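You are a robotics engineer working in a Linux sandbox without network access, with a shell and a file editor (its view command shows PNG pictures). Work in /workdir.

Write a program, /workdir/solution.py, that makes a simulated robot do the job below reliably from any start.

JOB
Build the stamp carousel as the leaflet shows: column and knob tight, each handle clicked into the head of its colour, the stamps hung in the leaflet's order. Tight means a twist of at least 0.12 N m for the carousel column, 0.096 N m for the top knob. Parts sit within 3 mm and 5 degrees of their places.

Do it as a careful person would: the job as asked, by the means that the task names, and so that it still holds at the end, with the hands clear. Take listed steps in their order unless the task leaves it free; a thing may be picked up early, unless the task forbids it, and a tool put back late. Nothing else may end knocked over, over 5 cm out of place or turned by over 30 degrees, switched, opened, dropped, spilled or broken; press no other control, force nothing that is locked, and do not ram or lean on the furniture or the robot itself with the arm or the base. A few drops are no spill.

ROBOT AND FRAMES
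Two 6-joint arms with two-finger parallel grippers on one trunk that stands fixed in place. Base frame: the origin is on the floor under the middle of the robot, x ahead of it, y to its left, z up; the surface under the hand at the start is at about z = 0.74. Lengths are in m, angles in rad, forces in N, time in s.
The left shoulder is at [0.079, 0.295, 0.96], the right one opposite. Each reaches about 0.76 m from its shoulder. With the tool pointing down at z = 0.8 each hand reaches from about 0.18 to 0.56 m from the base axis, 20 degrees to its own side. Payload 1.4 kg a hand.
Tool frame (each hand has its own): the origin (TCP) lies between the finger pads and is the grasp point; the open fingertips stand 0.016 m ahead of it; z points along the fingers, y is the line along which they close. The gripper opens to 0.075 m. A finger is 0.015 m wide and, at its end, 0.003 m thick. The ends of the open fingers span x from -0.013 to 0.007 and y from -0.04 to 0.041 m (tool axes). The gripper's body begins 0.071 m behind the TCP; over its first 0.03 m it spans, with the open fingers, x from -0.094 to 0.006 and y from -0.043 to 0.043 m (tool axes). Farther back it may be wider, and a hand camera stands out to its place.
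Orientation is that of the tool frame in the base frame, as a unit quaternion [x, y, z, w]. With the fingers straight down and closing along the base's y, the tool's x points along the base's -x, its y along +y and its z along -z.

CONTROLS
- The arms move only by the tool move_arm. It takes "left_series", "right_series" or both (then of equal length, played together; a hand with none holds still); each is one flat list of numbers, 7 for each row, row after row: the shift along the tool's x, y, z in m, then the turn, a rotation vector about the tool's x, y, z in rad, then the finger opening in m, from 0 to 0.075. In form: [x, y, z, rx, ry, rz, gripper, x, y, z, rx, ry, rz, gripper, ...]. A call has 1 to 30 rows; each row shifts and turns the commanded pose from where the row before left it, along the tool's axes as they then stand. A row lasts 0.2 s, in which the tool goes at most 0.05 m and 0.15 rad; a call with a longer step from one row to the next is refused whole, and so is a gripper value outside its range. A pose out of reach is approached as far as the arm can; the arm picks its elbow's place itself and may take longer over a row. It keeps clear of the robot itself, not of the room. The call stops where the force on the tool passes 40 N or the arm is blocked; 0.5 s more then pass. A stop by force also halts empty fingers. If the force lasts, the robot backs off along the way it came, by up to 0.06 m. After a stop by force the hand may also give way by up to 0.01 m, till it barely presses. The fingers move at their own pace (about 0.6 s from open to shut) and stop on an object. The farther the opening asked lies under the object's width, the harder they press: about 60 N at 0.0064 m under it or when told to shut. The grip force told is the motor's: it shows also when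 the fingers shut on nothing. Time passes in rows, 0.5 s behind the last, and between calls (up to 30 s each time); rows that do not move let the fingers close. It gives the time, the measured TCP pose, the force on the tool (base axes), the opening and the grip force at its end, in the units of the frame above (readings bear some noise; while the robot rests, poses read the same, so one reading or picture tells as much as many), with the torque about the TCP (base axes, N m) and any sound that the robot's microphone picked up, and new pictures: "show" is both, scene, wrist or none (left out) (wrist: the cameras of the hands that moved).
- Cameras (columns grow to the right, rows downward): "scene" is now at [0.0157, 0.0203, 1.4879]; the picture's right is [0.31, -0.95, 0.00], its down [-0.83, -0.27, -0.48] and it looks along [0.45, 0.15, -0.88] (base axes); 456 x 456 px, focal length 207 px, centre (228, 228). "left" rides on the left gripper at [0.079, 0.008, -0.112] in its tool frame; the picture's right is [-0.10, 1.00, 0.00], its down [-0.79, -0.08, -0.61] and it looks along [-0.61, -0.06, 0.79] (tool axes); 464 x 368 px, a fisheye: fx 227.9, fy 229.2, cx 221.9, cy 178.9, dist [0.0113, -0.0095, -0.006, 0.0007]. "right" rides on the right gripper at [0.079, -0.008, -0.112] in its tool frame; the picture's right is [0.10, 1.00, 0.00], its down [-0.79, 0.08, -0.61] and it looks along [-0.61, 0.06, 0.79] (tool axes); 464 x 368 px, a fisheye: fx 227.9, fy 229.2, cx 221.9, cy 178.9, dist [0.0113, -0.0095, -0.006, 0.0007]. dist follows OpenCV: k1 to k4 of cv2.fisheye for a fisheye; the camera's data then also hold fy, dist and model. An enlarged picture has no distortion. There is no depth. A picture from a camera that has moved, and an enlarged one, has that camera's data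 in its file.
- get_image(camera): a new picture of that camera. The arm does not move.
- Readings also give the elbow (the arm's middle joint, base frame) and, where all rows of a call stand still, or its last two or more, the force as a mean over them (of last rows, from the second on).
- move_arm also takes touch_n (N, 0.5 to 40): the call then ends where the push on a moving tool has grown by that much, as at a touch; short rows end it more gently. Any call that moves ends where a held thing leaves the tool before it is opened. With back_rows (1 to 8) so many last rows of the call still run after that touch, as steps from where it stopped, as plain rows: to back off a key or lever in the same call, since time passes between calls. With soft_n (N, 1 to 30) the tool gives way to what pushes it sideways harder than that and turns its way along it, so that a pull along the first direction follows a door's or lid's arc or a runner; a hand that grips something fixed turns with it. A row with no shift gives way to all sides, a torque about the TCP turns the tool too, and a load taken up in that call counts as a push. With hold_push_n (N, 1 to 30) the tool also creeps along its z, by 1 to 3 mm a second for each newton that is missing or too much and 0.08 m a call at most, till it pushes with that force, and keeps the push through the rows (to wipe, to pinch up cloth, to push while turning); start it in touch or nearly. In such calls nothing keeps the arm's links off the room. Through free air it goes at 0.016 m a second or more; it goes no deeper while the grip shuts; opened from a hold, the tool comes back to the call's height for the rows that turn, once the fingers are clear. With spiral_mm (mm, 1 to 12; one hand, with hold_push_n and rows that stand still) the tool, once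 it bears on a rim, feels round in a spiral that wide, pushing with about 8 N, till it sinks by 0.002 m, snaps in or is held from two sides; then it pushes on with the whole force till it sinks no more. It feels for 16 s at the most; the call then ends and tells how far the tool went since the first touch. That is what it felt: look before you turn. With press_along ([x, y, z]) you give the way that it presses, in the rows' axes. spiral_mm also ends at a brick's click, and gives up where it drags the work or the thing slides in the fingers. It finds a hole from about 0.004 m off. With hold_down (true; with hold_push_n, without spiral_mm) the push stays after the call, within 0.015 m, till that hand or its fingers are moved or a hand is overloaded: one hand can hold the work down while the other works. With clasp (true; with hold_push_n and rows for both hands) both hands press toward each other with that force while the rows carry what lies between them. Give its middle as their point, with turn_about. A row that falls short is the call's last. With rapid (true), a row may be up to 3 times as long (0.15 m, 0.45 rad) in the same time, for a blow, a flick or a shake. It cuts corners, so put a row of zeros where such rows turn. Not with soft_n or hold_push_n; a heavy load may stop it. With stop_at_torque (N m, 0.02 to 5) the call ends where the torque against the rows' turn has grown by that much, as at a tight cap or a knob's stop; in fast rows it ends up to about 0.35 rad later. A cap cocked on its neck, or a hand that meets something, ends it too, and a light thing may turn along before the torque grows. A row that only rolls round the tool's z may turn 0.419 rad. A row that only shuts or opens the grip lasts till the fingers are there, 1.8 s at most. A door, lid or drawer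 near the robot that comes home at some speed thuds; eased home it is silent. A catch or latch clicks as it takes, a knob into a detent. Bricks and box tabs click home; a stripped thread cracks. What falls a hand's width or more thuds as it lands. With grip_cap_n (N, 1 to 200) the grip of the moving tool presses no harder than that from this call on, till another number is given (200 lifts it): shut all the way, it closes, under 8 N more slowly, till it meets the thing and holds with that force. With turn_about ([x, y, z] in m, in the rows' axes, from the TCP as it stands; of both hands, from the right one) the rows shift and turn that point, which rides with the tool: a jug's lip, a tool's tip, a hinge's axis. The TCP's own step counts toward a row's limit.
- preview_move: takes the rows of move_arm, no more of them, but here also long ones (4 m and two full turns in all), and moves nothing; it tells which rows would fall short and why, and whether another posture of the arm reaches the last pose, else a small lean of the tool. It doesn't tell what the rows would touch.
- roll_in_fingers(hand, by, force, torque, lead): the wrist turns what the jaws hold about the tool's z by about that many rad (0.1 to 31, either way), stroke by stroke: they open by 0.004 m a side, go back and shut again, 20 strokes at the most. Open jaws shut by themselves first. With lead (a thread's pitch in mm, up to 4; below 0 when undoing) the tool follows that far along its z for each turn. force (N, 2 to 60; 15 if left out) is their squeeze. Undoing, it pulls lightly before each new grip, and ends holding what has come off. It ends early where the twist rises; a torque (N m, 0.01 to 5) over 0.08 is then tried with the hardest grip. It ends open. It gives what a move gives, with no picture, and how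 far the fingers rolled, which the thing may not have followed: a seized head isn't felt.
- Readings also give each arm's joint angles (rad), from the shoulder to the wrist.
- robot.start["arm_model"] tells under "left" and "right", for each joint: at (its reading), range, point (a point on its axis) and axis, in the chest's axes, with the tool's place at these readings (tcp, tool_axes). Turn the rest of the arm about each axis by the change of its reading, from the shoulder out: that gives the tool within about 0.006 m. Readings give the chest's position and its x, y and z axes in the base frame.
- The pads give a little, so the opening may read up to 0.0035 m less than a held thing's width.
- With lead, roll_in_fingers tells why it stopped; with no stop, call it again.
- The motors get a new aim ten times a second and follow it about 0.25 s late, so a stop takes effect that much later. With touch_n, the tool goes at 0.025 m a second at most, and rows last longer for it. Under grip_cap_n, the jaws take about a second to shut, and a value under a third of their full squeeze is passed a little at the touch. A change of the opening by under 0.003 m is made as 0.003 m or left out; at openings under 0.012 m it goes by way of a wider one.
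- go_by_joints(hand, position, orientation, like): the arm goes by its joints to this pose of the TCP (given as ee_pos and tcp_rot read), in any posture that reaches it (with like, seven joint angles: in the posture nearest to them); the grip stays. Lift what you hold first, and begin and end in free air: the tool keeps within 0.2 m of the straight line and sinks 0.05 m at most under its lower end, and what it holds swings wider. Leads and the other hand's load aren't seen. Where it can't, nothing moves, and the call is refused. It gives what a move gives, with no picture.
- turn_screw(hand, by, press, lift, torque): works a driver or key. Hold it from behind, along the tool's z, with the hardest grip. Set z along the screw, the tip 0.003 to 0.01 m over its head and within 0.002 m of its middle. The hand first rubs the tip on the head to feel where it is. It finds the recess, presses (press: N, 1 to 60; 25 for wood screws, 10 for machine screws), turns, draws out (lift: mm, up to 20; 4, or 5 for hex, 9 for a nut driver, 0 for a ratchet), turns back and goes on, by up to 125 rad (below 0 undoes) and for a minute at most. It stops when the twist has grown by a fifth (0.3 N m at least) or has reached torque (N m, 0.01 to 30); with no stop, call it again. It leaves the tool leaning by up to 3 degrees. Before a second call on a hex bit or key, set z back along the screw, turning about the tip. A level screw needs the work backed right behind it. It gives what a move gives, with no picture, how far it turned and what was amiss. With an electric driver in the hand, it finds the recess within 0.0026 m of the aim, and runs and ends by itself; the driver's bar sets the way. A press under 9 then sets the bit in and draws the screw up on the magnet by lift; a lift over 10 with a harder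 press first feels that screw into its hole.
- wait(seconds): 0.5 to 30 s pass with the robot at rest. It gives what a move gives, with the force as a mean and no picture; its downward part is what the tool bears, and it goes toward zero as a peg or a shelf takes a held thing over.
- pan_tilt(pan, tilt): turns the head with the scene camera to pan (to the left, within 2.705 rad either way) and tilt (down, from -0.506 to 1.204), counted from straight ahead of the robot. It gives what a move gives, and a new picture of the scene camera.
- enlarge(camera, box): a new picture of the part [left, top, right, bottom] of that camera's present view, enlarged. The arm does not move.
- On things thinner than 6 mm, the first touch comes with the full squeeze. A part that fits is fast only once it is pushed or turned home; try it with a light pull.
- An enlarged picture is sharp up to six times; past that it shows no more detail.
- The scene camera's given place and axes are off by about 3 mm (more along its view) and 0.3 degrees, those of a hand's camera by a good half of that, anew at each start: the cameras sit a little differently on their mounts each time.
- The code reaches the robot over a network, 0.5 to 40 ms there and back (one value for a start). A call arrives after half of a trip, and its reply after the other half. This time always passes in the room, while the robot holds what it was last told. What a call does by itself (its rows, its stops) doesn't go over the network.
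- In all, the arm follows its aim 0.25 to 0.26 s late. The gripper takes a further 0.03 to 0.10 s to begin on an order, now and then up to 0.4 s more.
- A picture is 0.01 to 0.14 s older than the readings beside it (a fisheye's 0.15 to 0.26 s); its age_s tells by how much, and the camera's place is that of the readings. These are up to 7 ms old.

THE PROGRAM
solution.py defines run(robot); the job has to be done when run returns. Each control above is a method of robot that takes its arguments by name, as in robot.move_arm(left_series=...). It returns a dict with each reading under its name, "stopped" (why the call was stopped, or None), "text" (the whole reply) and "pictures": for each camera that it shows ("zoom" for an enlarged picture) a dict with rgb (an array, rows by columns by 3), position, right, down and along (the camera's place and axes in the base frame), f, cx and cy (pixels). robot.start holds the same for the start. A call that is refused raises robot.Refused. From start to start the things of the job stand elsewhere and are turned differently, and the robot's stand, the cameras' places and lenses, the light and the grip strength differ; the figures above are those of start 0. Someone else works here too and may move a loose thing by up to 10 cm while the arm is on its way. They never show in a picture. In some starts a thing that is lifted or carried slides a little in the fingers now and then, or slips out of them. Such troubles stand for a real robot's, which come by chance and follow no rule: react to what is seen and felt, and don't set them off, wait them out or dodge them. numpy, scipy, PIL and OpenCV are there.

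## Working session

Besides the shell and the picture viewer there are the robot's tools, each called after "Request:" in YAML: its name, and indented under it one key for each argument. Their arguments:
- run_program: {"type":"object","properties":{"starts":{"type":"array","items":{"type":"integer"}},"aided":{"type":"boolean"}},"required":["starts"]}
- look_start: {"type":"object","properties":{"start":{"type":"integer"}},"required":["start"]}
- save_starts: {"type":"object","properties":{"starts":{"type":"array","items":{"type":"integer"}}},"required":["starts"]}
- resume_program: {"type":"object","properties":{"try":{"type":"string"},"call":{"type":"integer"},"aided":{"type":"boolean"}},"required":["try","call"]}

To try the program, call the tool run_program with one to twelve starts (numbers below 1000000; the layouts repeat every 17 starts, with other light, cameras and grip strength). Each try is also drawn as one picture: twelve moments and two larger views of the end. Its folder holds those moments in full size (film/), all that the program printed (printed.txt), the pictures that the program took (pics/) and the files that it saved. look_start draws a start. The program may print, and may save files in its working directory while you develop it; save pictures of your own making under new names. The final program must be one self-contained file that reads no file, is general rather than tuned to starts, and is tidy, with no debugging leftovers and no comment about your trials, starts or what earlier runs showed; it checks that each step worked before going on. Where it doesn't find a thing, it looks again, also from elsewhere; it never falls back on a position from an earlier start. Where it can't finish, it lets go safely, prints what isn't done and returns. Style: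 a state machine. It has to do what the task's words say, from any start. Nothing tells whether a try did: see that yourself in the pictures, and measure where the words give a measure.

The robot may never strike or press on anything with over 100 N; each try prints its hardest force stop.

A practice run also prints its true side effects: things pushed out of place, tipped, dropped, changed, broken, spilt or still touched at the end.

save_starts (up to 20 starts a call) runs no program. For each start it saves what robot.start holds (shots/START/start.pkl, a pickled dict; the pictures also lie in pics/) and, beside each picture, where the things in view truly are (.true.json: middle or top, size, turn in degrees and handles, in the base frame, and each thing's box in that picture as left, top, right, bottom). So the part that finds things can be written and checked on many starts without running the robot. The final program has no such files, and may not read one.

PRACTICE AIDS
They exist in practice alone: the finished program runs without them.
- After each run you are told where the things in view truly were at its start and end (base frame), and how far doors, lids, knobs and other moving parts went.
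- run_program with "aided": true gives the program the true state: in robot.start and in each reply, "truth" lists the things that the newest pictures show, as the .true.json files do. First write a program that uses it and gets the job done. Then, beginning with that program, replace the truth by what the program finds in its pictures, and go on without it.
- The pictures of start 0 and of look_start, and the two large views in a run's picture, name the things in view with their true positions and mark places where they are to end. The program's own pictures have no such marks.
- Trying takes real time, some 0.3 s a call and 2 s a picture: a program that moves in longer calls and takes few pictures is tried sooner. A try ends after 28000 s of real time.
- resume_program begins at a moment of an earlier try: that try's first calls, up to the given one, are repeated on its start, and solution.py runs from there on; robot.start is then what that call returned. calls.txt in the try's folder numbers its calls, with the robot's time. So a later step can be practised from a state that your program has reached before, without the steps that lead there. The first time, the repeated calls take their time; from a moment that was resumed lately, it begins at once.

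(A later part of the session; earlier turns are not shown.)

```bash
cd /workdir/dev; cat src/35_planning.py src/40_eyes.py
```

```text
# ---------------------------------------------------------------- planning

LEANS, HEADINGS = np.radians([*range(-140, 141, 5), 52.5, 57.5]), np.radians(np.arange(0, 360, 10))
RISE, HANG = 0.02 * UP, 0.0584
PLATFORM, NEXT_BENCH = (Slab((200, 1000, 200), []), pose(p=(0.078, 0, 0.675))), Slab((900, 400, 80), [])

# Where a part may be gripped, best first: the height on its axis, how far that point lies ahead of the TCP,
# and the gap beside it for each open finger.
GRIPS = {HEAD: [(13, 8, 5), (19, 12, 4)], COLLAR: [(7, 11.5, 5)], KNOB: [(21, 7, 5), (22, 11, 4)],
         WHEEL: [(14, 9, 5), (18, 11, 5)], FOOT: [(29, 11, 5)], COLUMN: [(80, 8.5, 5), (60, 8.5, 4), (40, 9.5, 3.5)],
         HANDLE: [(51.5, 8, 5), (52, 11, 3.5), (27, 10, 5), (27, 12.5, 2.5)], STAMP: [(66, 9, 5), (66, 11, 3.5), (41, 10, 4)]}


@cache
def hand_balls(opening):
    """Balls (x, y, z, radius) that stand for the hand, in the tool frame; those farther back are padded more."""
    balls = [(x, y, -0.083, 0.012) for x in np.linspace(-0.082, -0.006, 4) for y in (-0.033, 0, 0.033)]
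    balls += [(-0.044, 0, -0.125, 0.04), (-0.044, 0, -0.175, 0.04), (0.04, 0, -0.125, 0.014)]
    balls += [(0.088 + x, y, -0.124 + z, 0.008) for y in (-0.015, 0, 0.015)
              for x, z in ((0.0015, 0.01), (0.01, -0.0015), (-0.0015, -0.01), (-0.01, 0.0015))]
    for z in np.array([15, 12, 8.5, 4.5, 0, -6, -13, -21, -30, -40, -50, -60]) / 1000:
        x0, x1, y0, y1 = (np.interp(-z, -FINGER[:, 0], column) for column in FINGER.T[1:])
        r = (y1 - y0) / 2
        balls += [(x, s * (opening / 2 + y0 + r), z, r) for s in (1, -1) for x in np.linspace(x0 - r, x1 + r, 5)]
    balls = np.array(balls)
    balls[:, 3] += 0.035 * np.maximum(-balls[:, 2] - 0.01, 0)
    return balls


def skin_balls(shape, T=np.eye(4)):
    P = carry(T, shape.skin)
    return np.c_[P, np.zeros(len(P))]


def backed(T, by):
    return T @ pose(p=-by * UP)


def seated(T, base, height):
    """The pose, on the axis of the frame base and at a height on it, that is turned about that axis as T is."""
    x = T[:3, 0] @ base[:3, :3]
    return base @ pose(rot(UP * np.arctan2(x[1], x[0])), height * UP)


def hanging(wheel, slot, out=HANG, up=0.0):
    """The pose of a stamp at a slot of the wheel, so far from its middle and so far over its rest."""
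    return wheel.T @ pose(rot(UP * slot * np.pi / 3)) @ pose(p=(out, 0, Wheel.THICK - 0.0537 + up))


def way_off(wheel, slot):
    return (hanging(wheel, slot, 0.1, 0.011) - hanging(wheel, slot))[:3, 3]


class Grasp:
    """A way to hold a part, whatever its spin: which grip of its shape, and the lean against its axis."""

    def __init__(self, arm, shape, grip, lean):
        self.arm, self.shape, self.grip, self.lean = arm, shape, grip, lean
        self.height, self.depth, gap = np.array(GRIPS[shape][grip]) / 1000
        self.width = 2 * shape.radius_at(self.height)
        self.opening = max(self.width + 2 * gap, 0.0125)
        self.back = max(0.045, (shape.length - self.height - self.depth + 0.026) * (abs(lean) < 0.3))

    def tool(self, heading):
        """The tool's pose in the part's frame."""
        return pose(tool_axes(heading, self.lean), self.height * UP) @ pose(p=(0.001, 0, -self.depth))

    def ease(self, T):
        """How good the grasp can be with the part resting at T on a bare table."""
        tool, balls = T @ self.tool(HEADINGS), hand_balls(self.opening)
        gap = (tool[:, 2, :3] @ balls[:, :3].T + tool[:, 2, 3:] - balls[:, 3]).min(1) - TABLE
        return np.max(-2 * np.exp(-gap / 0.002) - 2 * (1 + tool[:, 2, 2]) - 3 * tool[:, 2, 1] ** 2)


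class Room:
    """What is known of the table, and which moves are free on it."""

    def __init__(self):
        parts = [Part('leaflet', LEAFLET, 'paper'), Part('block', BLOCK, 'wood'), Part('foot', FOOT, 'black'),
                 Part('wheel', WHEEL, 'grey'), *(Part(colour + ' head', HEAD, colour) for colour in ORDER),
                 *(Part(colour + ' handle', HANDLE, colour) for colour in ORDER), Part('collar', COLLAR, 'brass'),
                 Part('knob', KNOB, 'black'), Part('column', COLUMN, 'steel')]
        self.parts = {part.name: part for part in parts}
        self.fences, self.ground = [PLATFORM], None

    def __getitem__(self, name):
        return self.parts[name]

    def join(self, colour):
        """Make one part of a head and the handle that is clicked into it."""
        stamp = Part(colour + ' stamp', STAMP, colour, self.parts.pop(colour + ' head').T)
        del self.parts[colour + ' handle']
        self.parts[stamp.name] = stamp
        return stamp

    def group(self, part):
        """The parts that move as one with this one."""
        return [other for other in self.parts.values() if other is part or other.built and part.built]

    def loose(self):
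        return [part for part in self.parts.values() if part.shape in GRIPS and not part.built]

    def hung(self):
        return [part for part in self.parts.values() if part.shape is STAMP and part.built]

    def missing(self):
        return [part for part in self.parts.values() if part.T is None]

    def items(self, skip=()):
        return [part.item for part in self.parts.values() if part.T is not None and part not in skip]

    def stake_out(self):
        """Take the ground that the parts lie on as safe table, and fence off the work beside it."""
        places = np.array([part.place[:2] for part in self.parts.values() if part.T is not None and part.shape is not LEAFLET])
        self.ground = np.array([places.min(0), places.max(0) + [0, 0.06]])
        self.fences = [PLATFORM, (NEXT_BENCH, pose(p=(0.5, self.ground[1, 1] + 0.245, TABLE)))]

    @contextmanager
    def fenced(self, item):
        """Plan as if one more thing stood on the table."""
        self.fences.append(item)
        yield
        self.fences.pop()

    def inland(self, P):
        """How far points lie inside the safe ground."""
        return np.minimum(P[..., :2] - self.ground[0], self.ground[1] - P[..., :2]).min(-1)

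    def grid(self):
        return np.stack(np.meshgrid(*(np.arange(low, high, 0.01) for low, high in self.ground.T), [0]), -1).reshape(-1, 3)

    @staticmethod
    def space(P, items, heights=(0.01, 0.025, 0.12)):
        """How far the items are from an upright line through each point."""
        return np.min([shape.distance(carry(inv(T), P + (TABLE + z) * UP)) for shape, T in items for z in heights], 0)

    def spots(self, part, allowed, count=50):
        """Points of the table with the most room round them, and how much room each has."""
        P = self.grid()
        room = np.minimum(np.minimum(self.inland(P) + 0.01, 0.1), self.space(P, self.items([part]) + self.fences)) * allowed(P)
        found, merit = [], np.where(room > 0.03, room - 0.05 * P[:, 0], -np.inf)
        while len(found) < count and merit.max() > -np.inf:
            k = merit.argmax()
            found.append((P[k], room[k]))
            merit[norm(P - P[k]) < 0.032] = -np.inf
        return found

    def places(self, part, tilt, worth, allowed):
        """Free poses for a part on the table, best first; worth() rates the part where it is supposed to be."""
        here, start, found = part.T, part.place, []
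        for spot, free in self.spots(part, allowed):
            cost = 0.5 * np.exp((0.035 - free) / 0.015) + 0.3 * norm(flat(spot - start))
            for yaw in np.arange(12 if tilt else 1) * np.pi / 6:
                T = part.shape.resting(tilt, yaw)
                part.T = T = shifted(T, flat(spot - carry(T, part.shape.middle)))
                if self.gap(T[None], skin_balls(part.shape), [part], None)[0] > 0.012 and self.inland(part.place) > 0.015:
                    found.append((worth() - cost, T))
        part.T = here
        return best_first(found)

    def gap(self, T, balls, skip=(), floor=TABLE):
        """For each frame, the least gap between its balls and the things, up to 0.03."""
        P = np.swapaxes(T[:, :3, :3] @ balls[:, :3].T + T[:, :3, 3:], 1, 2)
        return self.gap_at(P, np.broadcast_to(balls[:, 3], P.shape[:2]), skip, floor)

    def gap_at(self, P, radius, skip=(), floor=TABLE):
        gap = np.minimum(P[..., 2] - (floor or 0) - radius, 0.03)
        low, high = (P - radius[..., None]).min((0, 1)) - 0.03, (P + radius[..., None]).max((0, 1)) + 0.03
        for shape, T in self.items(skip) + self.fences:
            middle = carry(T, shape.middle)
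            if np.all((middle > low - shape.size) & (middle < high + shape.size)):
                near = np.square(P - middle).sum(-1) < np.square(shape.size + radius + 0.03)
                gap[near] = np.minimum(gap[near], shape.distance(carry(inv(T), P[near])) - radius[near])
        return gap.min(-1)

    def link_gap(self, arm, a, skip=()):
        _, points, _ = chain(arm.side, a)
        t = np.linspace(0, 1, 6)[:, None]
        P = carry(arm.cal.base, points[:, 2, None] * t + points[:, 3, None] * (1 - t))
        return self.gap_at(P, np.full(P.shape[:2], 0.055), skip)

    def rate(self, grasp, part, T, way=RISE, floor=-7.0):
        """How good the grasp is at each heading with the part at T and a way out: 0 is ideal, and -inf where it can't be."""
        arm, tool, skip = grasp.arm, T @ grasp.tool(HEADINGS), [] if T is part.T else [part]
        merit = np.full(len(HEADINGS), -np.inf)
        ok = (tool[:, 2, 2] < -0.45) & (np.abs(tool[:, 2, 1]) < 0.7)
        if not ok.any():
            return merit
        ways = np.stack([tool, backed(tool, 0.02), backed(tool, grasp.back), shifted(tool, way)])
        a = arm.joints_for(ways)
        ok &= ~np.isnan(a).any((0, 2))
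        if not ok.any():
            return merit
        spare = arm.room_to_move(a[:, ok]).min(0) / [0.1, 0.1, 0.3, 0.12, 0.12, 0.15]
        merit[ok] = -np.exp(-spare).sum(1) - 0.5 * (1 + tool[ok, 2, 2]) - 3 * tool[ok, 2, 1] ** 2 - 0.15 * grasp.grip
        merit[ok] -= 0.04 * (a[0, ok, 4] ** 2 + a[0, ok, 5] ** 2)
        ok &= merit > floor
        if ok.any():
            balls = hand_balls(grasp.opening)
            parts = [self.gap(way[ok], balls[which], skip) for way, which in
                     ((ways[0], balls[:, 2] > -0.025), (ways[0], balls[:, 2] < -0.025), (ways[1], ...), (ways[2], ...))]
            gaps = np.array(parts + [self.link_gap(arm, a[0, ok], skip)])
            merit[ok] -= (2 * np.exp(-gaps / np.array([0.0015, 0.003, 0.002, 0.003, 0.005])[:, None])).max(0)
        return np.where(ok & (merit > floor), merit, -np.inf)

    def grasps(self, arms, part, T, leans=LEANS, way=RISE):
        """The grasps that work with the part at T, with their merits, best first."""
        found = [Grasp(arm, part.shape, grip, lean) for arm in arms for grip in range(len(GRIPS[part.shape])) for lean in leans]
        return best_first([(self.rate(grasp, part, T, way).max(), grasp) for grasp in found])

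    def match(self, grasps, part, T, least=-np.inf):
        """The best of these rated grasps that also works with the part at T, and its merit there and here."""
        best = least, None
        for merit, grasp in grasps:
            if merit - 0.4 > best[0]:
                best = max(best, (merit + self.rate(grasp, part, T).max(), grasp), key=lambda entry: entry[0])
        return best

    def route(self, arm, goal, opening, load=(), skip=()):
        """Corners of a way to the joint angles goal on which the hand and its load stay clear of everything."""
        def raised(a):
            T = arm.pose_at(a)
            inward = unit(flat(SHOULDER[arm.side] - T[:3, 3]))
            tried = arm.joints_for(np.array([shifted(T, up * UP + pull * inward) for up in (0.025, 0.05, 0.09, 0.14, 0.2)
                                             for pull in (0, 0.4 * up, 0.8 * up + 0.02)]), 0.02).reshape(5, 3, 6)
            return [a] + [next(b for b in row if not np.isnan(b).any()) for row in tried if not np.isnan(row).all()]

        def halfway(a, b):
            A, M, B = arm.pose_at(np.array([a, (a + b) / 2, b]))
            aside = unit(np.cross(B[:3, 3] - A[:3, 3], UP))
            tried = [*arm.joints_for(np.array([shifted(M, by * aside) for by in (-0.16, -0.08, 0.08, 0.16)]), 0.02),
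                     *((a + b) / 2 + np.outer([0, 0.12, 0.3, 0.6], [0, -1, 0.6, 0.4, 0, 0]))]
            return [m for m in tried if not np.isnan(m).any()]

        def improve(best, routes):
            t = np.linspace(0, 1, 9)[1:, None]
            paths = np.array([np.concatenate([r[:1]] + [a + t * (b - a) for a, b in zip(r, r[1:])]) for r in routes])
            tools = arm.pose_at(paths)
            steps = norm(np.diff(tools[..., :3, 3], axis=1)) + 0.1 * norm(np.diff(paths, axis=1)) + 1e-9
            runs = np.cumsum(np.pad(steps, [(0, 0), (1, 0)]), 1)
            costs = runs[:, -1] + 99 * (arm.room_to_move(paths[:, 1:-1]).min((1, 2)) < -0.01)
            if len(load):
                costs += 2 * np.maximum(tools[..., 2, 3].max(1) - tools[:, [0, -1], 2, 3].max(1), 0)
            for k in np.argsort(costs):
                if costs[k] > best[0]:
                    break
                along = np.linspace(0, runs[k, -1], int(runs[k, -1] / 0.012) + 2)
                path = np.stack([np.interp(along, runs[k], q) for q in paths[k].T], 1)
                tool = arm.pose_at(path)
                gap = np.minimum(self.gap(tool, balls, skip, TABLE + 0.01), self.link_gap(arm, path, skip))
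                need = np.minimum(0.027, np.minimum(gap[0] + 0.3 * along, gap[-1] + 0.3 * along[::-1]) - 0.001)
                lack = np.max(np.maximum(need - gap, 0) / (np.maximum(need, 0) + 0.003))
                cost = costs[k] + 2 * lack + 6 * lack ** 2
                if len(load):
                    cost += 5 * np.maximum(0.02 - self.inland(tool[:, :3, 3]), 0).sum() * along[1] / 0.03
                best = min(best, (cost, lack, routes[k]), key=lambda entry: entry[0])
            return best

        start, random = arm.a, np.random.default_rng(0)
        balls = np.vstack([hand_balls(round(opening, 3)), *load])
        best = improve((np.inf,), [np.array([start, a, m, b, goal]) for a in raised(start) for b in raised(goal) for m in halfway(a, b)])
        for spread in (0.1, 0.3, 0.04) * 5:
            if best[1] > 0.15:
                bends = random.normal(0, spread, (30, 5, 6)) * (random.random((30, 5, 1)) < 0.5) * [0.7, 0.7, 1, 1, 1, 2]
                best = improve(best, best[2] + bends * np.array([0, 1, 1, 1, 0])[:, None])
        if best[1] > 0.6:
            raise Setback('no free way for the %s arm' % arm.side)
        return best[2][1:]
# ---------------------------------------------------------------- keeping track of the table

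LEVEL = [0.004, 0.004, 1e-4, 1e-3, 1e-3, 0.08]
SQUARE = np.array([(1, 1, 0), (1, -1, 0), (-1, 1, 0), (-1, -1, 0)])

# The least merit at which a part counts as found in a plan view.
SURE = {COLUMN: 0.3, KNOB: 0.55}


class Eyes:
    """Brings the room up to date from pictures. One arm is at work at a time, and holds one part at the most."""

    def __init__(self, robot):
        self.robot, self.room = robot, Room()
        self.arms = [Arm(robot, side) for side in ('left', 'right')]
        self.arm = self.held = self.grasp = self.hold = None

    def others(self, skip=()):
        if self.held:
            self.held.T = self.arm.T @ self.hold
        return self.room.items(skip)

    def enlarged(self, view, P):
        """An enlarged picture that shows these points."""
        by_hand, uv = view.dist is not None, view.project(P) + 0.5
        half = np.clip(np.ptp(uv, axis=0).max(), view.size[0] / 5.5, view.size.min()) / 2
        middle = np.clip((uv.min(0) + uv.max(0)) / 2, half, view.size - half)
        box = [float(v) for v in (*(middle - half), *(middle + half))]
        zoom = View(self.robot.enlarge(camera=self.arm.side if by_hand else 'scene', box=box)['pictures']['zoom'])
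        zoom.T = view.T @ inv(view.told) @ zoom.told
        if by_hand:
            zoom.mask_hand(self.arm.T, self.arm.opening)
        return zoom

    def plan_view(self, view):
        tiles = [(x, y, 0.75) + 0.15 * SQUARE for x in (0.33, 0.62) for y in (-0.28, -0.02, 0.24, 0.5)]
        if self.room['leaflet'].T is None:
            tiles.append((0.7, 0.15, 0.85) + 0.3 * SQUARE)
        return Plan([view] + [self.enlarged(view, tile) for tile in tiles if view.shows(view.project(tile.mean(0)))])

    def follow_wheel(self, plan):
        """Refine the pose of the wheel, which has play on the column and tips toward the stamps that it bears."""
        wheel, stamps = self.room['wheel'], self.room.hung()
        if stamps:
            M, support, _ = fit([plan], [part.item for part in (wheel, *stamps)], carry(wheel.T, WHEEL.middle),
                                np.repeat([1e-4, 0.05], 3), self.room.items([wheel, *stamps]), (6, 4, 2, 2))
            for part in (wheel, *stamps) if support > 0.5 and slant(M @ wheel.T) < 0.08 else ():
                part.T = M @ part.T

    def follow_carousel(self, plan):
        """Refine the pose of what is built, and strike off stamps that no longer hang on it."""
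        room, foot, stamps = self.room, self.room['foot'], self.room.hung()
        self.follow_wheel(plan)
        if self.sight(foot, [plan]) < 0.5 and self.sight(foot, [plan], 0.11) < 0.5:
            return
        turns = [turned(np.eye(4), UP * k * np.pi / 3, foot.place) for k in range(6)]
        M = max(turns, key=lambda M: sum(plan.shows_bulb(stamp, M @ stamp.T) for stamp in stamps))
        for part in room.group(foot):
            part.T = M @ part.T
        self.follow_wheel(plan)
        for stamp in stamps:
            if plan.shows_bulb(stamp, stamp.T):
                stamp.T = fit([plan], [stamp.item], stamp.place, LEVEL, room.items([stamp]), (6, 4, 2, 2))[0] @ stamp.T
            else:
                stamp.T, stamp.built = None, False

    def confirm(self, plan):
        """The parts that the plan view doesn't show where they were thought to be."""
        room, unseen = self.room, []
        begun = len(room.group(room['foot'])) > 1
        if begun:
            self.follow_carousel(plan)
        for part in room.parts.values():
            if part.T is None:
                unseen.append(part)
            elif not (part.shape is LEAFLET or part.built and begun):
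                merit, T = plan.judge(*part.item, room.items([part]), plan.paint_of(part))
                if merit * part.trust(T) < SURE.get(part.shape, 0.5):
                    unseen.append(part)
                elif apart(part.shape, T, part.T) > 0.0015 or part.shape is WHEEL:
                    part.T = T
        return unseen

    def seek(self, plan, parts):
        """Find these parts in a plan view; one that isn't found keeps its pose only if that is out of sight."""
        room, parts = self.room, list(parts)
        for item in room.items(parts) + room.fences:
            plan.claim(*item)
        while parts:
            others, part = room.items(parts), parts.pop(0)
            holes = [room['block'].T @ pose(p=(x, y, 0.006)) for x, y, _, _ in BLOCK.marks
                     if part.shape is HANDLE and room['block'].T is not None]
            merit, T = plan.find(part, others, holes)
            if merit > SURE.get(part.shape, 0.45):
                part.T = T
                plan.claim(*part.item)
            elif part.T is not None and (plan.hidden(part, others) < 0.15 or part.trust(part.T) < 1):
                part.T = None

    def look(self, reach=0):
        """Take a picture with the hand, and correct the arm by the things that it shows."""
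        arm, unfit = self.arm, [self.room['leaflet'], self.room['column'], self.held]
        view = View(arm.picture(), arm.camera)
        view.mask_hand(arm.T, arm.opening)
        anchors, others = self.others(unfit), [part.item for part in unfit if part and part.T is not None]
        support, info, T = locate(view, anchors, others, reach)
        if support < 0.65 and not reach:
            wide = locate(view, anchors, others, 12)
            support, info, T = wide if wide[0] > support + 0.15 else (support, info, T)
        if support > 0.5:
            arm.cal.learn(arm.q, arm.aim - arm.q, T, info)
            arm.cal.base = T @ inv(arm.camera) @ arm.cal.base
        view.T = arm.camera
        return view

    def sight(self, part, views, reach=0.015):
        """Refine the pose of a part that is at rest, and tell how well the pictures bear it out."""
        group = self.room.group(part)
        plain = [member for member in group if member.shape is not COLUMN and member is not self.held] or group
        others, lead = self.others(plain), max(plain, key=lambda member: member.shape.radius)
        if lead.shape is COLUMN:
            starts = [(0.006, np.linspace(-0.06, 0.06, 13), others, 0.0005)]
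        else:
            starts = [None, (reach, np.linspace(-0.5, 0.5, 15), others, max(0.0012, reach / 40))]
        best = 0.3, np.eye(4)
        for start in starts:
            M = search(views, *lead.item, *start)[1] @ inv(lead.T) if start else np.eye(4)
            fine, support, _ = fit(views, [(member.shape, M @ member.T) for member in plain], carry(M, lead.place), LEVEL,
                                   others, (2, 2) if lead.shape is COLUMN else (6, 4, 2, 2))
            if support > best[0] + 0.1:
                best = support, fine @ M
            if support > 0.72:
                break
        for member in group:
            member.T = best[1] @ member.T
        return best[0]

    def check_hold(self, views):
        """Refine the pose of the held part in the hand. Its depth is kept unless it has clearly slid."""
        part, tool = self.held, self.arm.T
        others, about = self.others([part]), carry(part.T, self.grasp.height * UP)

        def refit(T, depth, tilt):
            M, support, _ = fit(views, [(part.shape, T)], about, [0.003, 0.002, depth, 0.003, tilt, 0.003], others,
                                (10, 8, 5, 3, 2, 2), tool[:3, :3])
            return support, M @ T

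        support, T = refit(part.T, 0.002, 0.05)
        if support < 0.7:
            slides = np.array([x * tool[:3, 0] + z * tool[:3, 2] for x in np.linspace(-0.012, 0.012, 25) for z in np.linspace(-0.012, 0.018, 21)])
            tilts = [turned(part.T, tilt * tool[:3, 1], about) for tilt in np.linspace(-0.5, 0.5, 21)]
            matches = np.array([views[0].match(part.shape, tilted, slides, others) for tilted in tilts])
            k, j = np.unravel_index(matches.argmax(), matches.shape)
            wide = refit(shifted(tilts[k], slides[j]), 0.002, 0.05)
            support, T = wide if wide[0] > support + 0.15 else (support, T)
        M = T @ inv(part.T)
        if abs((carry(M, about) - about) @ tool[:3, 2]) < 0.0018 and norm(rotvec(M[:3, :3])) * part.shape.length < 0.0012:
            support, T = refit(part.T, 0.00005, 0.003)
        if support < 0.35:
            raise Setback('the %s is not in the fingers as it was' % part.name)
        part.T, self.hold = T, inv(tool) @ T
        return support
```

```bash
cd /workdir/dev; cat src/45_hands.py
```

```text
# ---------------------------------------------------------------- taking and putting

PARKED = {'left': np.array([0.55, -0.1, 1.75, 1.35, 0, 0]), 'right': np.array([-0.55, -0.1, 1.75, 1.35, 0, 0])}

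# Tool poses to look from: x, y (for the left arm), z, heading, lean and sideways lean.
FIRST_LOOKS = ((0.36, 0.3, 0.9, 0, 0, 0), (0.36, 0.15, 0.87, 1.0, 0, 0.3), (0.4, 0.02, 0.9, -1.1, 0.1, -0.2),
               (0.33, 0.12, 0.88, -0.3, -0.25, 0.45), (0.42, 0.12, 0.89, 0, 0.75, 0), (0.38, 0.2, 0.86, -1.3, 0.4, 0))
SECOND_LOOKS = ((0.46, 0.4, 0.95, -1.4, 0, 0), (0.42, 0.12, 0.96, 0.3, 0, 0), (0.47, 0.2, 0.95, -1.2, 0, 0))

# The force in N with which a part is borne; the foot is only lightened, to slide easily.
WEIGHTS = {COLUMN: 1.8, WHEEL: 1.2, FOOT: 8.0}


class Hands(Eyes):
    """The skills of which the job is made."""

    def __init__(self, robot):
        super().__init__(robot)
        self.heading, self.aloft, self.way_out = None, False, []

    def use(self, arm):
        """Make this the arm at work, and park the other."""
        for other in self.arms:
            if other is not arm and np.abs(other.a - PARKED[other.side]).max() > 0.15:
                known = self.room.ground is not None
                other.move(other.paced(self.room.route(other, PARKED[other.side], other.grip) if known else [PARKED[other.side]]))
        self.arm = arm

    def travel(self, tool, opening=None):
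        arm = self.arm
        arm.cal.use(arm.cal.x)
        goal = arm.joints_for(tool, 0.0)
        if np.isnan(goal).any():
            raise Setback('a pose is out of reach of the %s arm' % arm.side)
        self.way_out = []
        if self.held:
            corners = self.room.route(arm, goal, arm.opening, [skin_balls(self.held.shape, self.hold)], [self.held])
            arm.move(arm.paced(corners, 0.022, 0.1))
        else:
            arm.move(arm.paced(self.room.route(arm, goal, opening or arm.grip)), opening)

    def viewpoints(self, arm, looks):
        """Go to each of these poses that is free, in turn."""
        self.use(arm)
        s = 1 if arm.side == 'left' else -1
        for x, y, z, heading, lean, aside in looks:
            out = np.arctan2(s * y - SHOULDER[arm.side][1], x - SHOULDER[arm.side][0])
            tool = pose(rot(s * aside * bearing(out)) @ tool_axes(out + s * heading, lean), (x, s * y, z))
            if not np.isnan(arm.joints_for(tool)).any() and self.room.gap(tool[None], hand_balls(0.075))[0] > 0.025:
                self.travel(tool, 0.075)
                yield

    def calibrate(self, arm):
        for _ in self.viewpoints(arm, FIRST_LOOKS):
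            self.look((40, 40, 20, 20, 12)[min(len(arm.cal.sightings), 4)])

    def survey(self):
        """Bring the whole room up to date with the head's camera."""
        self.use(None)
        plan = self.plan_view(View(self.robot.pan_tilt(pan=0.15, tilt=0.95)['pictures']['scene']))
        self.seek(plan, self.confirm(plan))

    def scout(self):
        """Look for the missing parts with the hands' cameras."""
        for arm in self.arms:
            for _ in self.viewpoints(arm, SECOND_LOOKS):
                self.seek(self.plan_view(self.look()), self.room.missing())
                if not self.room.missing():
                    return

    def take(self, part, grasp, heading=None):
        """Close the fingers on a part, after a look at it from close by."""
        arm, planned = grasp.arm, part.T
        self.use(arm)
        if heading is None:
            heading = self.room.rate(grasp, part, planned).argmax()
        G, self.grasp = grasp.tool(HEADINGS[heading]), grasp
        self.travel(backed(planned @ G, grasp.back), grasp.opening)
        if self.sight(part, [self.look()]) < (0.4 if part.shape is COLUMN else 0.55):
            part.misses.append(planned)
            raise Setback('the %s is not where it was' % part.name)
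        if apart(part.shape, part.T, planned) > 0.004 and self.room.rate(grasp, part, part.T)[heading] < -4:
            raise Setback('the %s lies otherwise than was thought' % part.name)
        tool, tips = part.T @ G, 0.012 * UP
        self.way_out = [backed(tool, grasp.back)]
        above = backed(tool, grasp.back - 0.025)
        arm.move(arm.line(above))
        arm.settle(above, tips)
        arm.move(arm.line(tool, step=0.004), least=1)
        arm.settle(tool, tips)
        arm.set_grip(0.0, grip_cap_n=200)
        if abs(arm.opening + 0.0015 - grasp.width) > 0.003:
            if arm.opening < 0.002:
                part.misses.append(part.T)
                part.built = part.shape is FOOT
            raise Setback('the fingers did not close well on the %s' % part.name)
        self.held, self.heading, self.hold = part, heading, inv(arm.T) @ part.T
        at, axis = carry(self.hold, grasp.height * UP), self.hold[:3, 2]
        self.hold = moved(self.hold, np.r_[0, -at[1], 0, swing(axis, unit(axis * [1, 0, 1]))], at)
        part.misses = []

    def pick(self, part, grasp):
        if self.held is not part:
            self.take(part, grasp)
        arm = self.arm
        arm.weight, self.aloft = WEIGHTS.get(part.shape, 0.0), True
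        arm.move(arm.line(shifted(arm.T, RISE), step=0.005), least=1)
        self.way_out = []

    def release(self, T=None):
        """Let go of the held part, which is then at T, and draw the hand back."""
        arm, part = self.arm, self.held
        arm.weight = 0.0
        arm.follow([arm.a], dwell=1)
        part.T = arm.T @ self.hold if T is None else T
        self.held, self.aloft, self.way_out = None, False, [backed(arm.T, self.grasp.back)]
        arm.set_grip(self.grasp.opening, grip_cap_n=200)
        arm.move(arm.line(self.way_out[0], partly=True), least=1)
        self.way_out = []

    def spun(self, goal, way=RISE):
        """The goal for the held part, turned about its own axis as suits the arm best."""
        merit = self.room.rate(self.grasp, self.held, goal, way)
        if merit.max() == -np.inf:
            raise Setback('the %s cannot be put there' % self.held.name)
        return goal @ pose(rot(UP * (HEADINGS[merit.argmax()] - HEADINGS[self.heading])))

    def carry_to(self, T):
        """Bring the held part to the pose T and look at it there."""
        self.travel(T @ inv(self.hold))
        self.way_out = [self.arm.T]
        return self.look()

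    def has_slid(self):
        """Whether the part sits in the fingers too far from how it was taken for a fine fit."""
        return apart(self.held.shape, self.hold, inv(self.grasp.tool(HEADINGS[self.heading]))) > 0.012

    def put(self, goal, checked=True):
        """Set the held part down on the table."""
        part, arm, goal = self.held, self.arm, self.spun(goal)
        view = self.carry_to(shifted(goal, RISE))
        try:
            self.check_hold([view])
        except Setback:
            if checked:
                raise
        if self.has_slid():
            goal = shifted(part.T, (TABLE - part.shape.lowest(part.T)) * UP)
        arm.follow(arm.line(shifted(goal, -0.001 * UP) @ inv(self.hold), step=0.004))
        self.release(shifted(goal, flat(carry(arm.T @ self.hold, part.shape.bulb) - carry(goal, part.shape.bulb))))
        if self.sight(part, [self.look()]) < (0.4 if part.shape is COLUMN else 0.55):
            part.T = None
            raise Setback('the %s did not stay where it was put' % part.name)

    def drag(self, part, grasp, heading, site):
        """Slide a heavy part over the table."""
        self.take(part, grasp, heading)
        arm, start, way = self.arm, self.arm.T, flat(site - part.place)
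        arm.weight = WEIGHTS[part.shape]
        arm.follow([arm.a])
        for share in np.linspace(0, 1, int(norm(way) / 0.03) + 2)[1:]:
            arm.move(arm.line(shifted(start, share * way + 0.001 * UP), step=0.004), least=1, force=2 * unit(way))
        self.release(pose(p=flat(carry(arm.T @ self.hold, self.grasp.height * UP)) + TABLE * UP))
        self.sight(part, [self.look()])

    def height_on(self, base):
        return carry(inv(base.T) @ self.arm.T, self.hold[:3, 3])[2]

    def lower(self, base, height, force=0.0):
        """Move the held part along the axis of another to a height on it, and tell how far over that it stays."""
        arm, now = self.arm, self.arm.T @ self.hold
        goal = turned(now, swing(now[:3, 2], base.T[:3, 2]), now[:3, 3])
        goal[:3, 3] = carry(base.T, height * UP)
        arm.follow(arm.line(goal @ inv(self.hold), self.hold[:3, 3], 0.0025), force=-force * UP)
        return self.height_on(base) - height

    def aim_at(self, base, height):
        """Correct the held part and the part under it by a close-up of where they will meet."""
        part, view, box = self.held, self.look(), 0.022 * SQUARE
        views = [view, self.enlarged(view, np.vstack([part.place + box, carry(base.T, (height - 0.02) * UP) + box]))]
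        self.check_hold(views)
        if self.has_slid():
            raise Setback('the %s has slid in the fingers' % part.name)
        if self.sight(base, views) < 0.5:
            base.misses.append(base.T)
            raise Setback('the %s is not where it was' % base.name)

    def enter(self, base, clear, mouth, depth=0.004):
        """Bring the held part over another, which it clears and then meets at these heights, and find the way into or onto it."""
        arm = self.arm
        self.travel(self.spun(base.T @ pose(p=mouth * UP), (clear - mouth) * UP) @ pose(p=(clear - mouth) * UP) @ inv(self.hold))
        self.way_out = [arm.T]
        for attempt in range(8):
            if attempt % 2 == 0:
                if attempt:
                    self.lower(base, mouth + 0.005)
                self.aim_at(base, clear)
            self.lower(base, mouth + 0.005)
            aside = 0.001 * bearing(2.4 * attempt) * (attempt > 2)
            there = arm.take_aim(self.hold[:3, 3], carry(base.T, (mouth - 0.001) * UP) + aside)
            arm.follow(np.linspace(arm.a, there, 4)[1:])
            if self.lower(base, mouth - depth, 1.0) < depth / 2:
                self.aloft = False
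                return
        raise Setback('the %s does not go onto the %s' % (self.held.name, base.name))

    def twist(self, base, to, pitch=0.0, force=0.0):
        """Turn the hand about the axis of a part till the wrist is at an angle; gives the torque that it met."""
        arm, now = self.arm, self.arm.T @ self.hold
        by = arm.cal.x[Calibration.OFFSET][5] + to - arm.a[5]
        turns = np.linspace(0, by, int(abs(by) / 0.13) + 2)[1:, None]
        start = turned(now, swing(now[:3, 2], UP), now[:3, 3])
        poses = pose(rot(turns * UP) @ start[:3, :3], flat(base.place) + (now[2, 3] + pitch * turns / (2 * np.pi)) * UP)
        path = arm.joints_for(poses @ inv(self.hold), 0.0)
        if np.isnan(path).any():
            raise Setback('the hand cannot turn round the %s' % base.name)
        return np.sign(by) * arm.follow(path, force=-force * UP)[0][5] * STIFFNESS[5] / 1.15

    def rehold(self, base, height):
        """Take it as known that the held part is at this height on another."""
        self.hold = inv(self.arm.T) @ shifted(self.arm.T @ self.hold, (height - self.height_on(base)) * UP)

    def engage(self, base, start, pitch):
        """Press the held part down till it bears on the start of its thread, and turn it in before it is first let go."""
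        if not any(self.lower(base, start - beyond, 3.0) > beyond / 2 for beyond in (0.003, 0.008, 0.016)):
            self.held.built = False
            raise Setback('the %s meets no thread' % self.held.name)
        self.rehold(base, start)
        self.twist(base, -1.85, pitch, 2.0)

    def screw(self, base, seat, pitch, turns, squeeze, torque):
        """Turn the held part clockwise, stroke by stroke, till it withstands a torque at three more angles of the wrist.

        The fingers squeeze only so hard that they slip before anything is strained."""
        arm, proofs, strokes = self.arm, 0, int(1.7 * turns) + 2
        for stroke in range(strokes + 16):
            start, *stops = ((1.85, 0.9, 0.0, -0.9, -1.85), (-1.0, -1.3), (0.2, -0.1), (1.4, 1.1))[proofs]
            height, arm.weight = max(self.height_on(base), seat), 0.0
            arm.set_grip(self.grasp.opening + 0.002, grip_cap_n=200)
            self.twist(base, start)
            self.lower(base, height)
            arm.set_grip(0.0, grip_cap_n=min(squeeze * 1.2 ** max(stroke - strokes - proofs, 0), 200))
            if arm.opening < self.grasp.width - 0.005:
                self.held.built = False
                raise Setback('the %s is no longer between the fingers' % self.held.name)
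            self.rehold(base, height)
            proofs = proofs + 1 if any(self.twist(base, stop, pitch, 2.0) > torque for stop in stops) else 0
            if proofs == 4:
                return
        raise Setback('the %s does not get tight' % self.held.name)

    def hang(self, wheel, slot):
        """Slide the held stamp's neck into a slot of the wheel."""
        arm, stamp = self.arm, self.held
        spin = inv(hanging(wheel, slot)) @ self.spun(hanging(wheel, slot), way_off(wheel, slot))

        def tool_at(out, up):
            return hanging(wheel, slot, out, up) @ spin @ inv(self.hold)

        self.travel(tool_at(0.1, 0.011))
        self.way_out = [arm.T]
        self.look()
        for _ in range(4):
            arm.move(arm.line(tool_at(0.089, 0.011)))
            view = self.look()
            if self.sight(wheel, [view]) < 0.5:
                raise Setback('the wheel is not where it was')
            self.check_hold([view, self.enlarged(view, stamp.place - 0.03 * UP + 0.03 * SQUARE)])
            if self.has_slid():
                raise Setback('the %s has slid in the fingers' % stamp.name)
            neck = carry(self.hold, 0.04 * UP)
            arm.move(arm.line(tool_at(0.084, 0.011), step=0.003), least=1)
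            arm.settle(tool_at(0.084, 0.011), neck)
            arm.follow(arm.line(tool_at(HANG, 0.008), step=0.002))
            if carry(inv(hanging(wheel, slot)) @ arm.T, neck)[0] < 0.006:
                self.way_out.insert(0, arm.T)
                return
        raise Setback('the %s does not go into its slot' % stamp.name)

    def seat(self, wheel, slot):
        """Lower the ball of the held stamp, whose neck is in a slot, onto its place on the wheel."""
        arm, stamp, neck = self.arm, self.held, carry(self.hold, 0.04 * UP)
        rest = seated(arm.T @ self.hold, hanging(wheel, slot), 0.0)
        over = shifted(rest, 0.005 * UP) @ inv(self.hold)
        arm.follow(arm.line(over, step=0.002))
        arm.settle(over, neck)
        arm.follow(arm.line(shifted(over, -0.006 * UP), step=0.002))
        stamp.built = True
        self.release(shifted(rest, flat(carry(arm.T, neck) - carry(rest, 0.04 * UP))))

    def get_clear(self, allowed):
        """After a setback: back out of whatever the hand was doing, and set down what it still holds."""
        arm, part = self.arm, self.held
        if part and self.aloft and arm.opening < 0.002:
            self.release()
            part.T = None
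        elif part and not self.aloft:
            self.release()
        elif not part and self.way_out:
            arm.set_grip(self.grasp.opening)
        while self.way_out:
            arm.follow(arm.line(self.way_out.pop(0), partly=True))
        if self.held:
            places = [(merit - 2 * (k > 0), T) for k, tilt in enumerate(part.shape.tilts)
                      for merit, T in self.room.places(part, tilt, lambda: self.room.rate(self.grasp, part, part.T.copy()).max(), allowed)]
            if not places:
                raise Setback('no place to set the %s down' % part.name)
            self.put(best_first(places)[0][1], checked=False)
```

```bash
cd /workdir/dev; cat src/50_job.py
```

```text
# ---------------------------------------------------------------- the job

State = Enum('State', 'LOOK CALIBRATE CHOOSE CLEAR_SITE SLIDE_FOOT MOUNT TIGHTEN JOIN PRESS HANG RECOVER END')

# For the parts of the stand, in the leaflet's order: what each goes onto, the heights on that at which it is clear,
# meets it and is home, and the leans with which it may be held.
MOUNTS = {'column': ('foot', 0.042, 0.0343, 0.022, [0]), 'wheel': ('column', 0.149, 0.13, 0.095, range(-30, 41, 10)),
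          'collar': ('column', 0.149, 0.13, 0.119, range(-20, 41, 10)), 'knob': ('column', 0.15, 0.142, 0.13, [0])}

# For the threaded parts: the height at which the thread takes, its pitch and its turns, and the squeeze at which
# the fingers slip a good way over the torque asked for.
THREADS = {'column': (0.027, 0.00125, 4, 50), 'knob': (0.1383, 0.001, 6, 16)}
PROOF_TORQUE = 0.18

# The heights on a head at which a handle is clear of it, meets it and is home.
PEG_CLEAR, PEG_MEETS, PEG_HOME = 0.031, 0.0237, 0.0137
JOIN_LEANS, HANG_LEANS = np.radians([50, 52.5, 55, 57.5, 60]), np.radians(range(-40, 51, 10))
PRESS_LEANS, PRESS_FORCES = np.radians(range(-30, 41, 10)), (8, 14, 19, 24, 28, 32)


class Job(Hands):
    """The state machine. Each state does one step, checks it and gives the next state; a setback leads to RECOVER."""

    MOST_STEPS, MOST_SETBACKS = 400, 7

    def __init__(self, robot):
        super().__init__(robot)
        self.state, self.left, self.part, self.colour = State.LOOK, self.arms[0], None, None
        self.site, self.tight, self.first_slot = None, set(), None
        self.moves, self.reseats, self.setbacks = Counter(), Counter(), Counter()

    def run(self):
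        for _ in range(self.MOST_STEPS):
            if self.state is not State.END:
                self.state = self.step()
        self.let_go()
        print('Not done: ' + ', '.join(self.undone()) if self.undone() else 'The stamp carousel is built.')

    def step(self):
        try:
            return getattr(self, 'on_' + self.state.name.lower())()
        except (Setback, self.robot.Refused) as trouble:
            print('Setback:', trouble)
            self.setbacks[self.undone()[0] if self.undone() else None] += 1
            return State.RECOVER if max(self.setbacks.values()) < self.MOST_SETBACKS + 4 else State.END

    def undone(self):
        """The names of the parts that are not in their places yet, in the leaflet's order."""
        names = [*MOUNTS, *(colour + ' stamp' for colour in ORDER)]
        return [name for name in names if name not in self.room.parts or not self.room[name].built
                or name in THREADS and name not in self.tight or self.ill_seated(self.room[name])]

    def ill_seated(self, part):
        if part.shape is not STAMP or self.reseats[part] > 1:
            return False
        return apart(STAMP, part.T, hanging(self.room['wheel'], self.first_slot + ORDER.index(part.colour))) > 0.0023

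    def let_go(self):
        """Leave the hands empty and clear of the work, as far as that can be."""
        with suppress(Setback, self.robot.Refused):
            if self.held:
                T = self.arm.T @ self.hold
                room = self.room.gap(shifted(T, -np.arange(0, 0.3, 0.003)[:, None] * UP), skin_balls(self.held.shape), [self.held])
                self.arm.follow(self.arm.line(shifted(self.arm.T, -0.003 * np.argmax(room < 0.001) * UP), partly=True))
                self.release()
            self.use(None)

    # choosing places

    def site_costs(self, P):
        """How much trouble it is to build at each point."""
        room, foot = self.room, self.room['foot'].place
        out = flat(P - SHOULDER['left'])
        cost = 4 * norm(flat(P - foot)) + 8 * np.maximum(0.26 - P[:, 1], 0) + 40 * np.maximum(np.abs(norm(out) - 0.335) - 0.035, 0)
        for part in room.loose():
            if part.shape is not WHEEL:
                way = np.min([norm(flat(P + t * (foot - P) - end)) for t in np.linspace(0, 1, 9) for end in carry(part.T, part.shape.ends)], 0)
                near = np.minimum(norm(flat(P - part.place)), norm(flat(P + 0.06 * unit(out) - part.place)))
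                cost += np.maximum(way < 0.08, (part.shape is not COLUMN) * np.clip((0.16 - near) / 0.04, 0, 1))
        heavy = [room['wheel'].item, room['block'].item]
        on_way = np.min([room.space(flat(P + t * (foot - P)), heavy, [0.002]) for t in np.linspace(0, 1, 9)], 0)
        lacks = [min(0.066, room.space(flat(foot), heavy, [0.002]) - 0.001) - on_way,
                 0.13 - room.space(P, [room['leaflet'].item, *room.fences]),
                 min(0.06, room.inland(foot)) - room.inland(P), norm(out) - 0.41]
        return cost + sum((lack > 0) * (5 + 300 * lack) for lack in lacks)

    def ghost(self):
        return CAROUSEL, pose(p=self.site + TABLE * UP)

    def allowed(self, P, clear=0.14):
        """Whether parts may be put at these points: off the foot's way, and neither under nor behind the carousel."""
        if self.site is None:
            return np.ones(len(P), bool)
        return ((beside(P, self.room['foot'].place, self.site) > 0.1) & (norm(P - self.site) > clear)
                & ((beside(P, self.site, 1.25 * self.site) > 0.1) | (clear < 0.14)))

    def in_the_way(self):
        """The loose parts that lie on the foot's way, or that could hardly be taken once the carousel stands."""
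        room, found = self.room, []
        sliding = norm(flat(room['foot'].place - self.site)) > 0.012
        for part in room.loose():
            distance = norm(flat(part.place - self.site))
            if part.shape is WHEEL or distance > 0.3 and not sliding:
                continue
            if sliding and beside(carry(part.T, part.shape.skin), room['foot'].place, self.site).min() < 0.067:
                found.append(part)
            elif part.shape is not COLUMN and distance < 0.25 and self.moves[part] < 2:
                with room.fenced(self.ghost()):
                    grasps = room.grasps(self.arms, part, part.T, LEANS[::2])
                if distance < 0.11 or not grasps or grasps[0][0] < -1.6:
                    found.append(part)
        return found

    def plan_shift(self, part, picks, places, least=-np.inf):
        """The best pair of a rated grasp and a rated place for a part, after its merit."""
        best = least, None, None
        for value, T in places if picks else ():
            if value + (picks[0][0] - 0.4) / 2 > best[0]:
                merit, grasp = self.room.match(picks, part, T, 2 * (best[0] - value))
                if grasp:
                    best = value + merit / 2, grasp, T
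        return best

    def shift(self, part, grasp, T):
        self.moves[part] += 1
        self.pick(part, grasp)
        self.put(T)

    def improve(self, part, worth, least):
        """Move a part to, or toward, a place where its worth is more than least; tells whether it did."""
        room, tilt = self.room, part.shape.tilts[0]
        picks = room.grasps(self.arms, part, part.T)
        places = room.places(part, tilt, worth, lambda P: self.allowed(P, 0.1 if part.shape is COLUMN else 0.14))
        best = self.plan_shift(part, picks, places, least)
        if best[0] < -4.5 and places and places[0][0] > best[0] + 2:
            puts = best_first([entry for _, T in places[:3] for entry in room.grasps(self.arms, part, T)])
            for tilt in {0.0, part.shape.tilts[-1]} & set(part.shape.tilts):
                rest = part.shape.resting(tilt, 0)
                usable = best_first(sorted(puts, key=lambda entry: -entry[0] - entry[1].ease(rest))[:12])
                stops = room.places(part, tilt, lambda: room.match(usable, part, part.T)[0] / 2 + places[0][0] - 1, self.allowed)
                best = max(best, self.plan_shift(part, picks, stops, best[0]), key=lambda entry: entry[0])
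        if best[1]:
            self.shift(part, *best[1:])
        return bool(best[1])

    def ready(self, part, puts):
        """The best of these rated grasps with which to take a part; None if it was moved to a better place instead."""
        if not puts:
            raise Setback('no way to put the %s in its place' % part.name)
        merit, grasp = self.room.match(puts, part, part.T)
        least = merit + 0.3 + self.moves[part] / 2
        if least < puts[0][0] - 1.0 and self.improve(part, lambda: self.room.match(puts[:8], part, part.T)[0], least):
            return None
        if grasp is None:
            raise Setback('no way to take the %s' % part.name)
        return grasp

    def hangs(self, colour):
        """The slot for a stamp, and the rated grasps with which it can be hung there."""
        wheel, stamp = self.room['wheel'], self.room.parts.get(colour + ' stamp') or Part(colour, STAMP, colour)
        if self.first_slot is None:
            out = flat(wheel.place - SHOULDER['left']) @ wheel.T[:3, :3]
            self.first_slot = round(np.arctan2(out[1], out[0]) * 3 / np.pi)
        slot = self.first_slot + ORDER.index(colour)
        return slot, self.room.grasps(self.arms, stamp, hanging(wheel, slot), HANG_LEANS, way_off(wheel, slot))

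    def joins(self, head, handle):
        return self.room.grasps(self.arms, handle, head.T @ pose(p=PEG_HOME * UP), JOIN_LEANS)

    # the states

    def on_look(self):
        self.survey()
        if self.room.ground is None:
            if sum(part.T is None for part in self.room.parts.values()) > 4:
                raise Setback('too little of the kit is to be seen')
            self.room.stake_out()
        if not all(arm.cal.sightings for arm in self.arms):
            return State.CALIBRATE
        if self.room.missing():
            self.scout()
        return State.CHOOSE

    def on_calibrate(self):
        for arm in self.arms[::-1]:
            if not arm.cal.sightings:
                self.calibrate(arm)
            if not arm.cal.sightings:
                raise Setback('the %s hand cannot tell where it is' % arm.side)
        return State.LOOK if self.room.missing() else State.CHOOSE

    def on_choose(self):
        room, undone = self.room, self.undone()
        if not undone or self.setbacks[undone[0]] >= self.MOST_SETBACKS:
            return State.END
        name, self.colour = undone[0], undone[0].split()[0]
        needed = [part for part in room.missing() if part.name.startswith(self.colour) or part.shape in (FOOT, WHEEL, BLOCK, LEAFLET)]
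        if needed:
            raise Setback('the %s is nowhere to be seen' % needed[0].name)
        if name == 'column' and not room[name].built:
            if self.site is None:
                P = np.vstack([flat(room['foot'].place), room.grid()])
                self.site = P[np.argmin(self.site_costs(P) + 0.3 * (np.arange(len(P)) > 0))]
            if self.in_the_way():
                return State.CLEAR_SITE
            if norm(flat(room['foot'].place - self.site)) > 0.012:
                return State.SLIDE_FOOT
        if name in room.parts:
            self.part = room[name]
            return State.HANG if name not in MOUNTS else State.TIGHTEN if self.part.built else State.MOUNT
        head, handle = room[self.colour + ' head'], room[self.colour + ' handle']
        return State.PRESS if apart(HANDLE, handle.T, head.T @ pose(p=PEG_HOME * UP)) < 0.009 else State.JOIN

    def on_clear_site(self):
        room, best = self.room, (-np.inf, None)
        for part in sorted(self.in_the_way(), key=lambda part: (part.shape is COLUMN, self.moves[part])):
            picks = room.grasps(self.arms, part, part.T)
            leans = JOIN_LEANS[::2] if part.shape is HANDLE else [0.0]
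            later = [(0.0, Grasp(arm, part.shape, 0, lean)) for arm in self.arms[:1 + (part.shape in (HEAD, HANDLE))] for lean in leans]
            plain = [(-1.0, Grasp(arm, part.shape, 0, lean + (part.shape is HANDLE) * np.pi / 2)) for arm in self.arms for lean in (0, 0.5, -0.5)]
            with room.fenced(self.ghost()):
                places = room.places(part, part.shape.tilts[0], lambda: room.match(later + plain, part, part.T)[0], self.allowed)
            best = max(best, (*self.plan_shift(part, picks, places), part), key=lambda entry: entry[0])
            if best[0] > -2.5:
                break
        if best[1]:
            self.shift(best[3], *best[1:3])
        elif not self.improve(part, lambda: room.match(later, part, part.T)[0], -np.inf):
            raise Setback('no way to clear a place for the carousel')
        return State.LOOK

    def on_slide_foot(self):
        room, foot = self.room, self.room['foot']
        stops = [shifted(foot.T, t * flat(self.site - foot.place)) for t in (0, 0.5, 1)]
        grasps = [Grasp(self.left, FOOT, 0, lean) for lean in np.radians(range(-20, 56, 5))]
        merits = np.array([np.min([room.rate(grasp, foot, T) for T in stops], 0) for grasp in grasps])
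        if merits.max() == -np.inf:
            raise Setback('no way to slide the foot')
        k, heading = np.unravel_index(merits.argmax(), merits.shape)
        self.drag(foot, grasps[k], heading, self.site)
        return State.LOOK

    def on_mount(self):
        room, part = self.room, self.part
        base, clear, mouth, seat, leans = MOUNTS[part.name]
        base = room[base]
        grasp = self.ready(part, room.grasps([self.left], part, base.T @ pose(p=seat * UP), np.radians(leans), (clear - seat) * UP))
        if grasp is None:
            return State.LOOK
        self.pick(part, grasp)
        self.enter(base, clear, mouth)
        part.built = True
        if part.name in THREADS:
            self.engage(base, *THREADS[part.name][:2])
            return State.TIGHTEN
        home = any(self.lower(base, seat - 0.001, force) < 0.0035 for force in (1, 3, 5, 8))
        self.release(seated(self.arm.T @ self.hold, base.T, seat))
        if self.sight(part, [self.look()]) < 0.5 and not home:
            raise Setback('the %s is not home' % part.name)
        return State.LOOK

    def on_tighten(self):
        part, (base, _, _, seat, _) = self.part, MOUNTS[self.part.name]
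        base = self.room[base]
        if self.held is not part:
            self.take(part, Grasp(self.left, part.shape, 0, 0.0))
        self.screw(base, seat, *THREADS[part.name][1:], PROOF_TORQUE)
        self.tight.add(part.name)
        self.release(seated(self.arm.T @ self.hold, base.T, seat))
        return State.LOOK

    def on_join(self):
        room = self.room
        head, handle = room[self.colour + ' head'], room[self.colour + ' handle']
        hangs, stamp = self.hangs(self.colour)[1][:6], Part('', STAMP, self.colour)
        picks = {(grasp.arm, grasp.grip, grasp.lean): merit for merit, grasp in room.grasps(self.arms, handle, handle.T, JOIN_LEANS)}

        def worth():
            joins = [merit + max(picks.get((grasp.arm, grasp.grip, grasp.lean), -2.2), -2.2) for merit, grasp in self.joins(head, handle)]
            return max(joins, default=-np.inf) + max(room.match(hangs, stamp, head.T)[0] - hangs[0][0], -2.6)

        if not hangs:
            raise Setback('no way to hang the %s stamp' % self.colour)
        least = worth() + 0.5 + self.moves[head] / 2 if slant(head.T) < 0.2 and head.T[2, 3] < TABLE + 0.003 else -np.inf
        if least < -3.5 and self.improve(head, worth, least):
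            return State.LOOK
        grasp = self.ready(handle, self.joins(head, handle))
        if grasp is None:
            return State.LOOK
        self.pick(handle, grasp)
        for arm in self.arms:
            arm.clicked = False
        self.enter(head, PEG_CLEAR, PEG_MEETS)
        self.lower(head, PEG_HOME + 0.001, 1.0)
        self.release(head.T @ pose(p=(PEG_HOME + 0.0015) * UP))
        return State.LOOK

    def on_press(self):
        room = self.room
        head, handle = room[self.colour + ' head'], room[self.colour + ' handle']
        puts = self.hangs(self.colour)[1]
        steep = [(merit, grasp) for merit, grasp in puts if grasp.grip == 0 and abs(grasp.lean) < 0.4]
        onward = room.match(steep, Part('', STAMP, self.colour), head.T, puts[0][0] - 0.9)[1] if steep else None
        grasps = room.grasps(self.arms, handle, handle.T, PRESS_LEANS)
        if not (onward or grasps):
            raise Setback('no way to press the %s home' % handle.name)
        self.take(handle, Grasp(onward.arm, HANDLE, 0, onward.lean) if onward else grasps[0][1])
        for force in PRESS_FORCES:
            if not any(arm.clicked for arm in self.arms):
                self.lower(head, PEG_HOME, force)
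        if not any(arm.clicked for arm in self.arms) and self.setbacks[self.colour + ' stamp'] < 3:
            raise Setback('the %s did not click' % handle.name)
        self.part = self.held = room.join(self.colour)
        self.hold = self.hold @ pose(p=-PEG_HOME * UP)
        if onward:
            self.grasp = onward
            return State.HANG
        self.release(head.T)
        return State.LOOK

    def on_hang(self):
        stamp, wheel = self.part, self.room['wheel']
        slot, puts = self.hangs(self.colour)
        if stamp.built and puts:
            self.reseats[stamp] += 1
            self.take(stamp, puts[0][1])
        else:
            grasp = self.grasp if self.held is stamp else self.ready(stamp, puts)
            if grasp is None:
                return State.LOOK
            self.pick(stamp, grasp)
            self.hang(wheel, slot)
        self.seat(wheel, slot)
        return State.LOOK

    def on_recover(self):
        if self.arm:
            self.get_clear(self.allowed)
        if not self.room['column'].built:
            self.site = None
        return State.LOOK


def run(robot):
    Job(robot).run()
```

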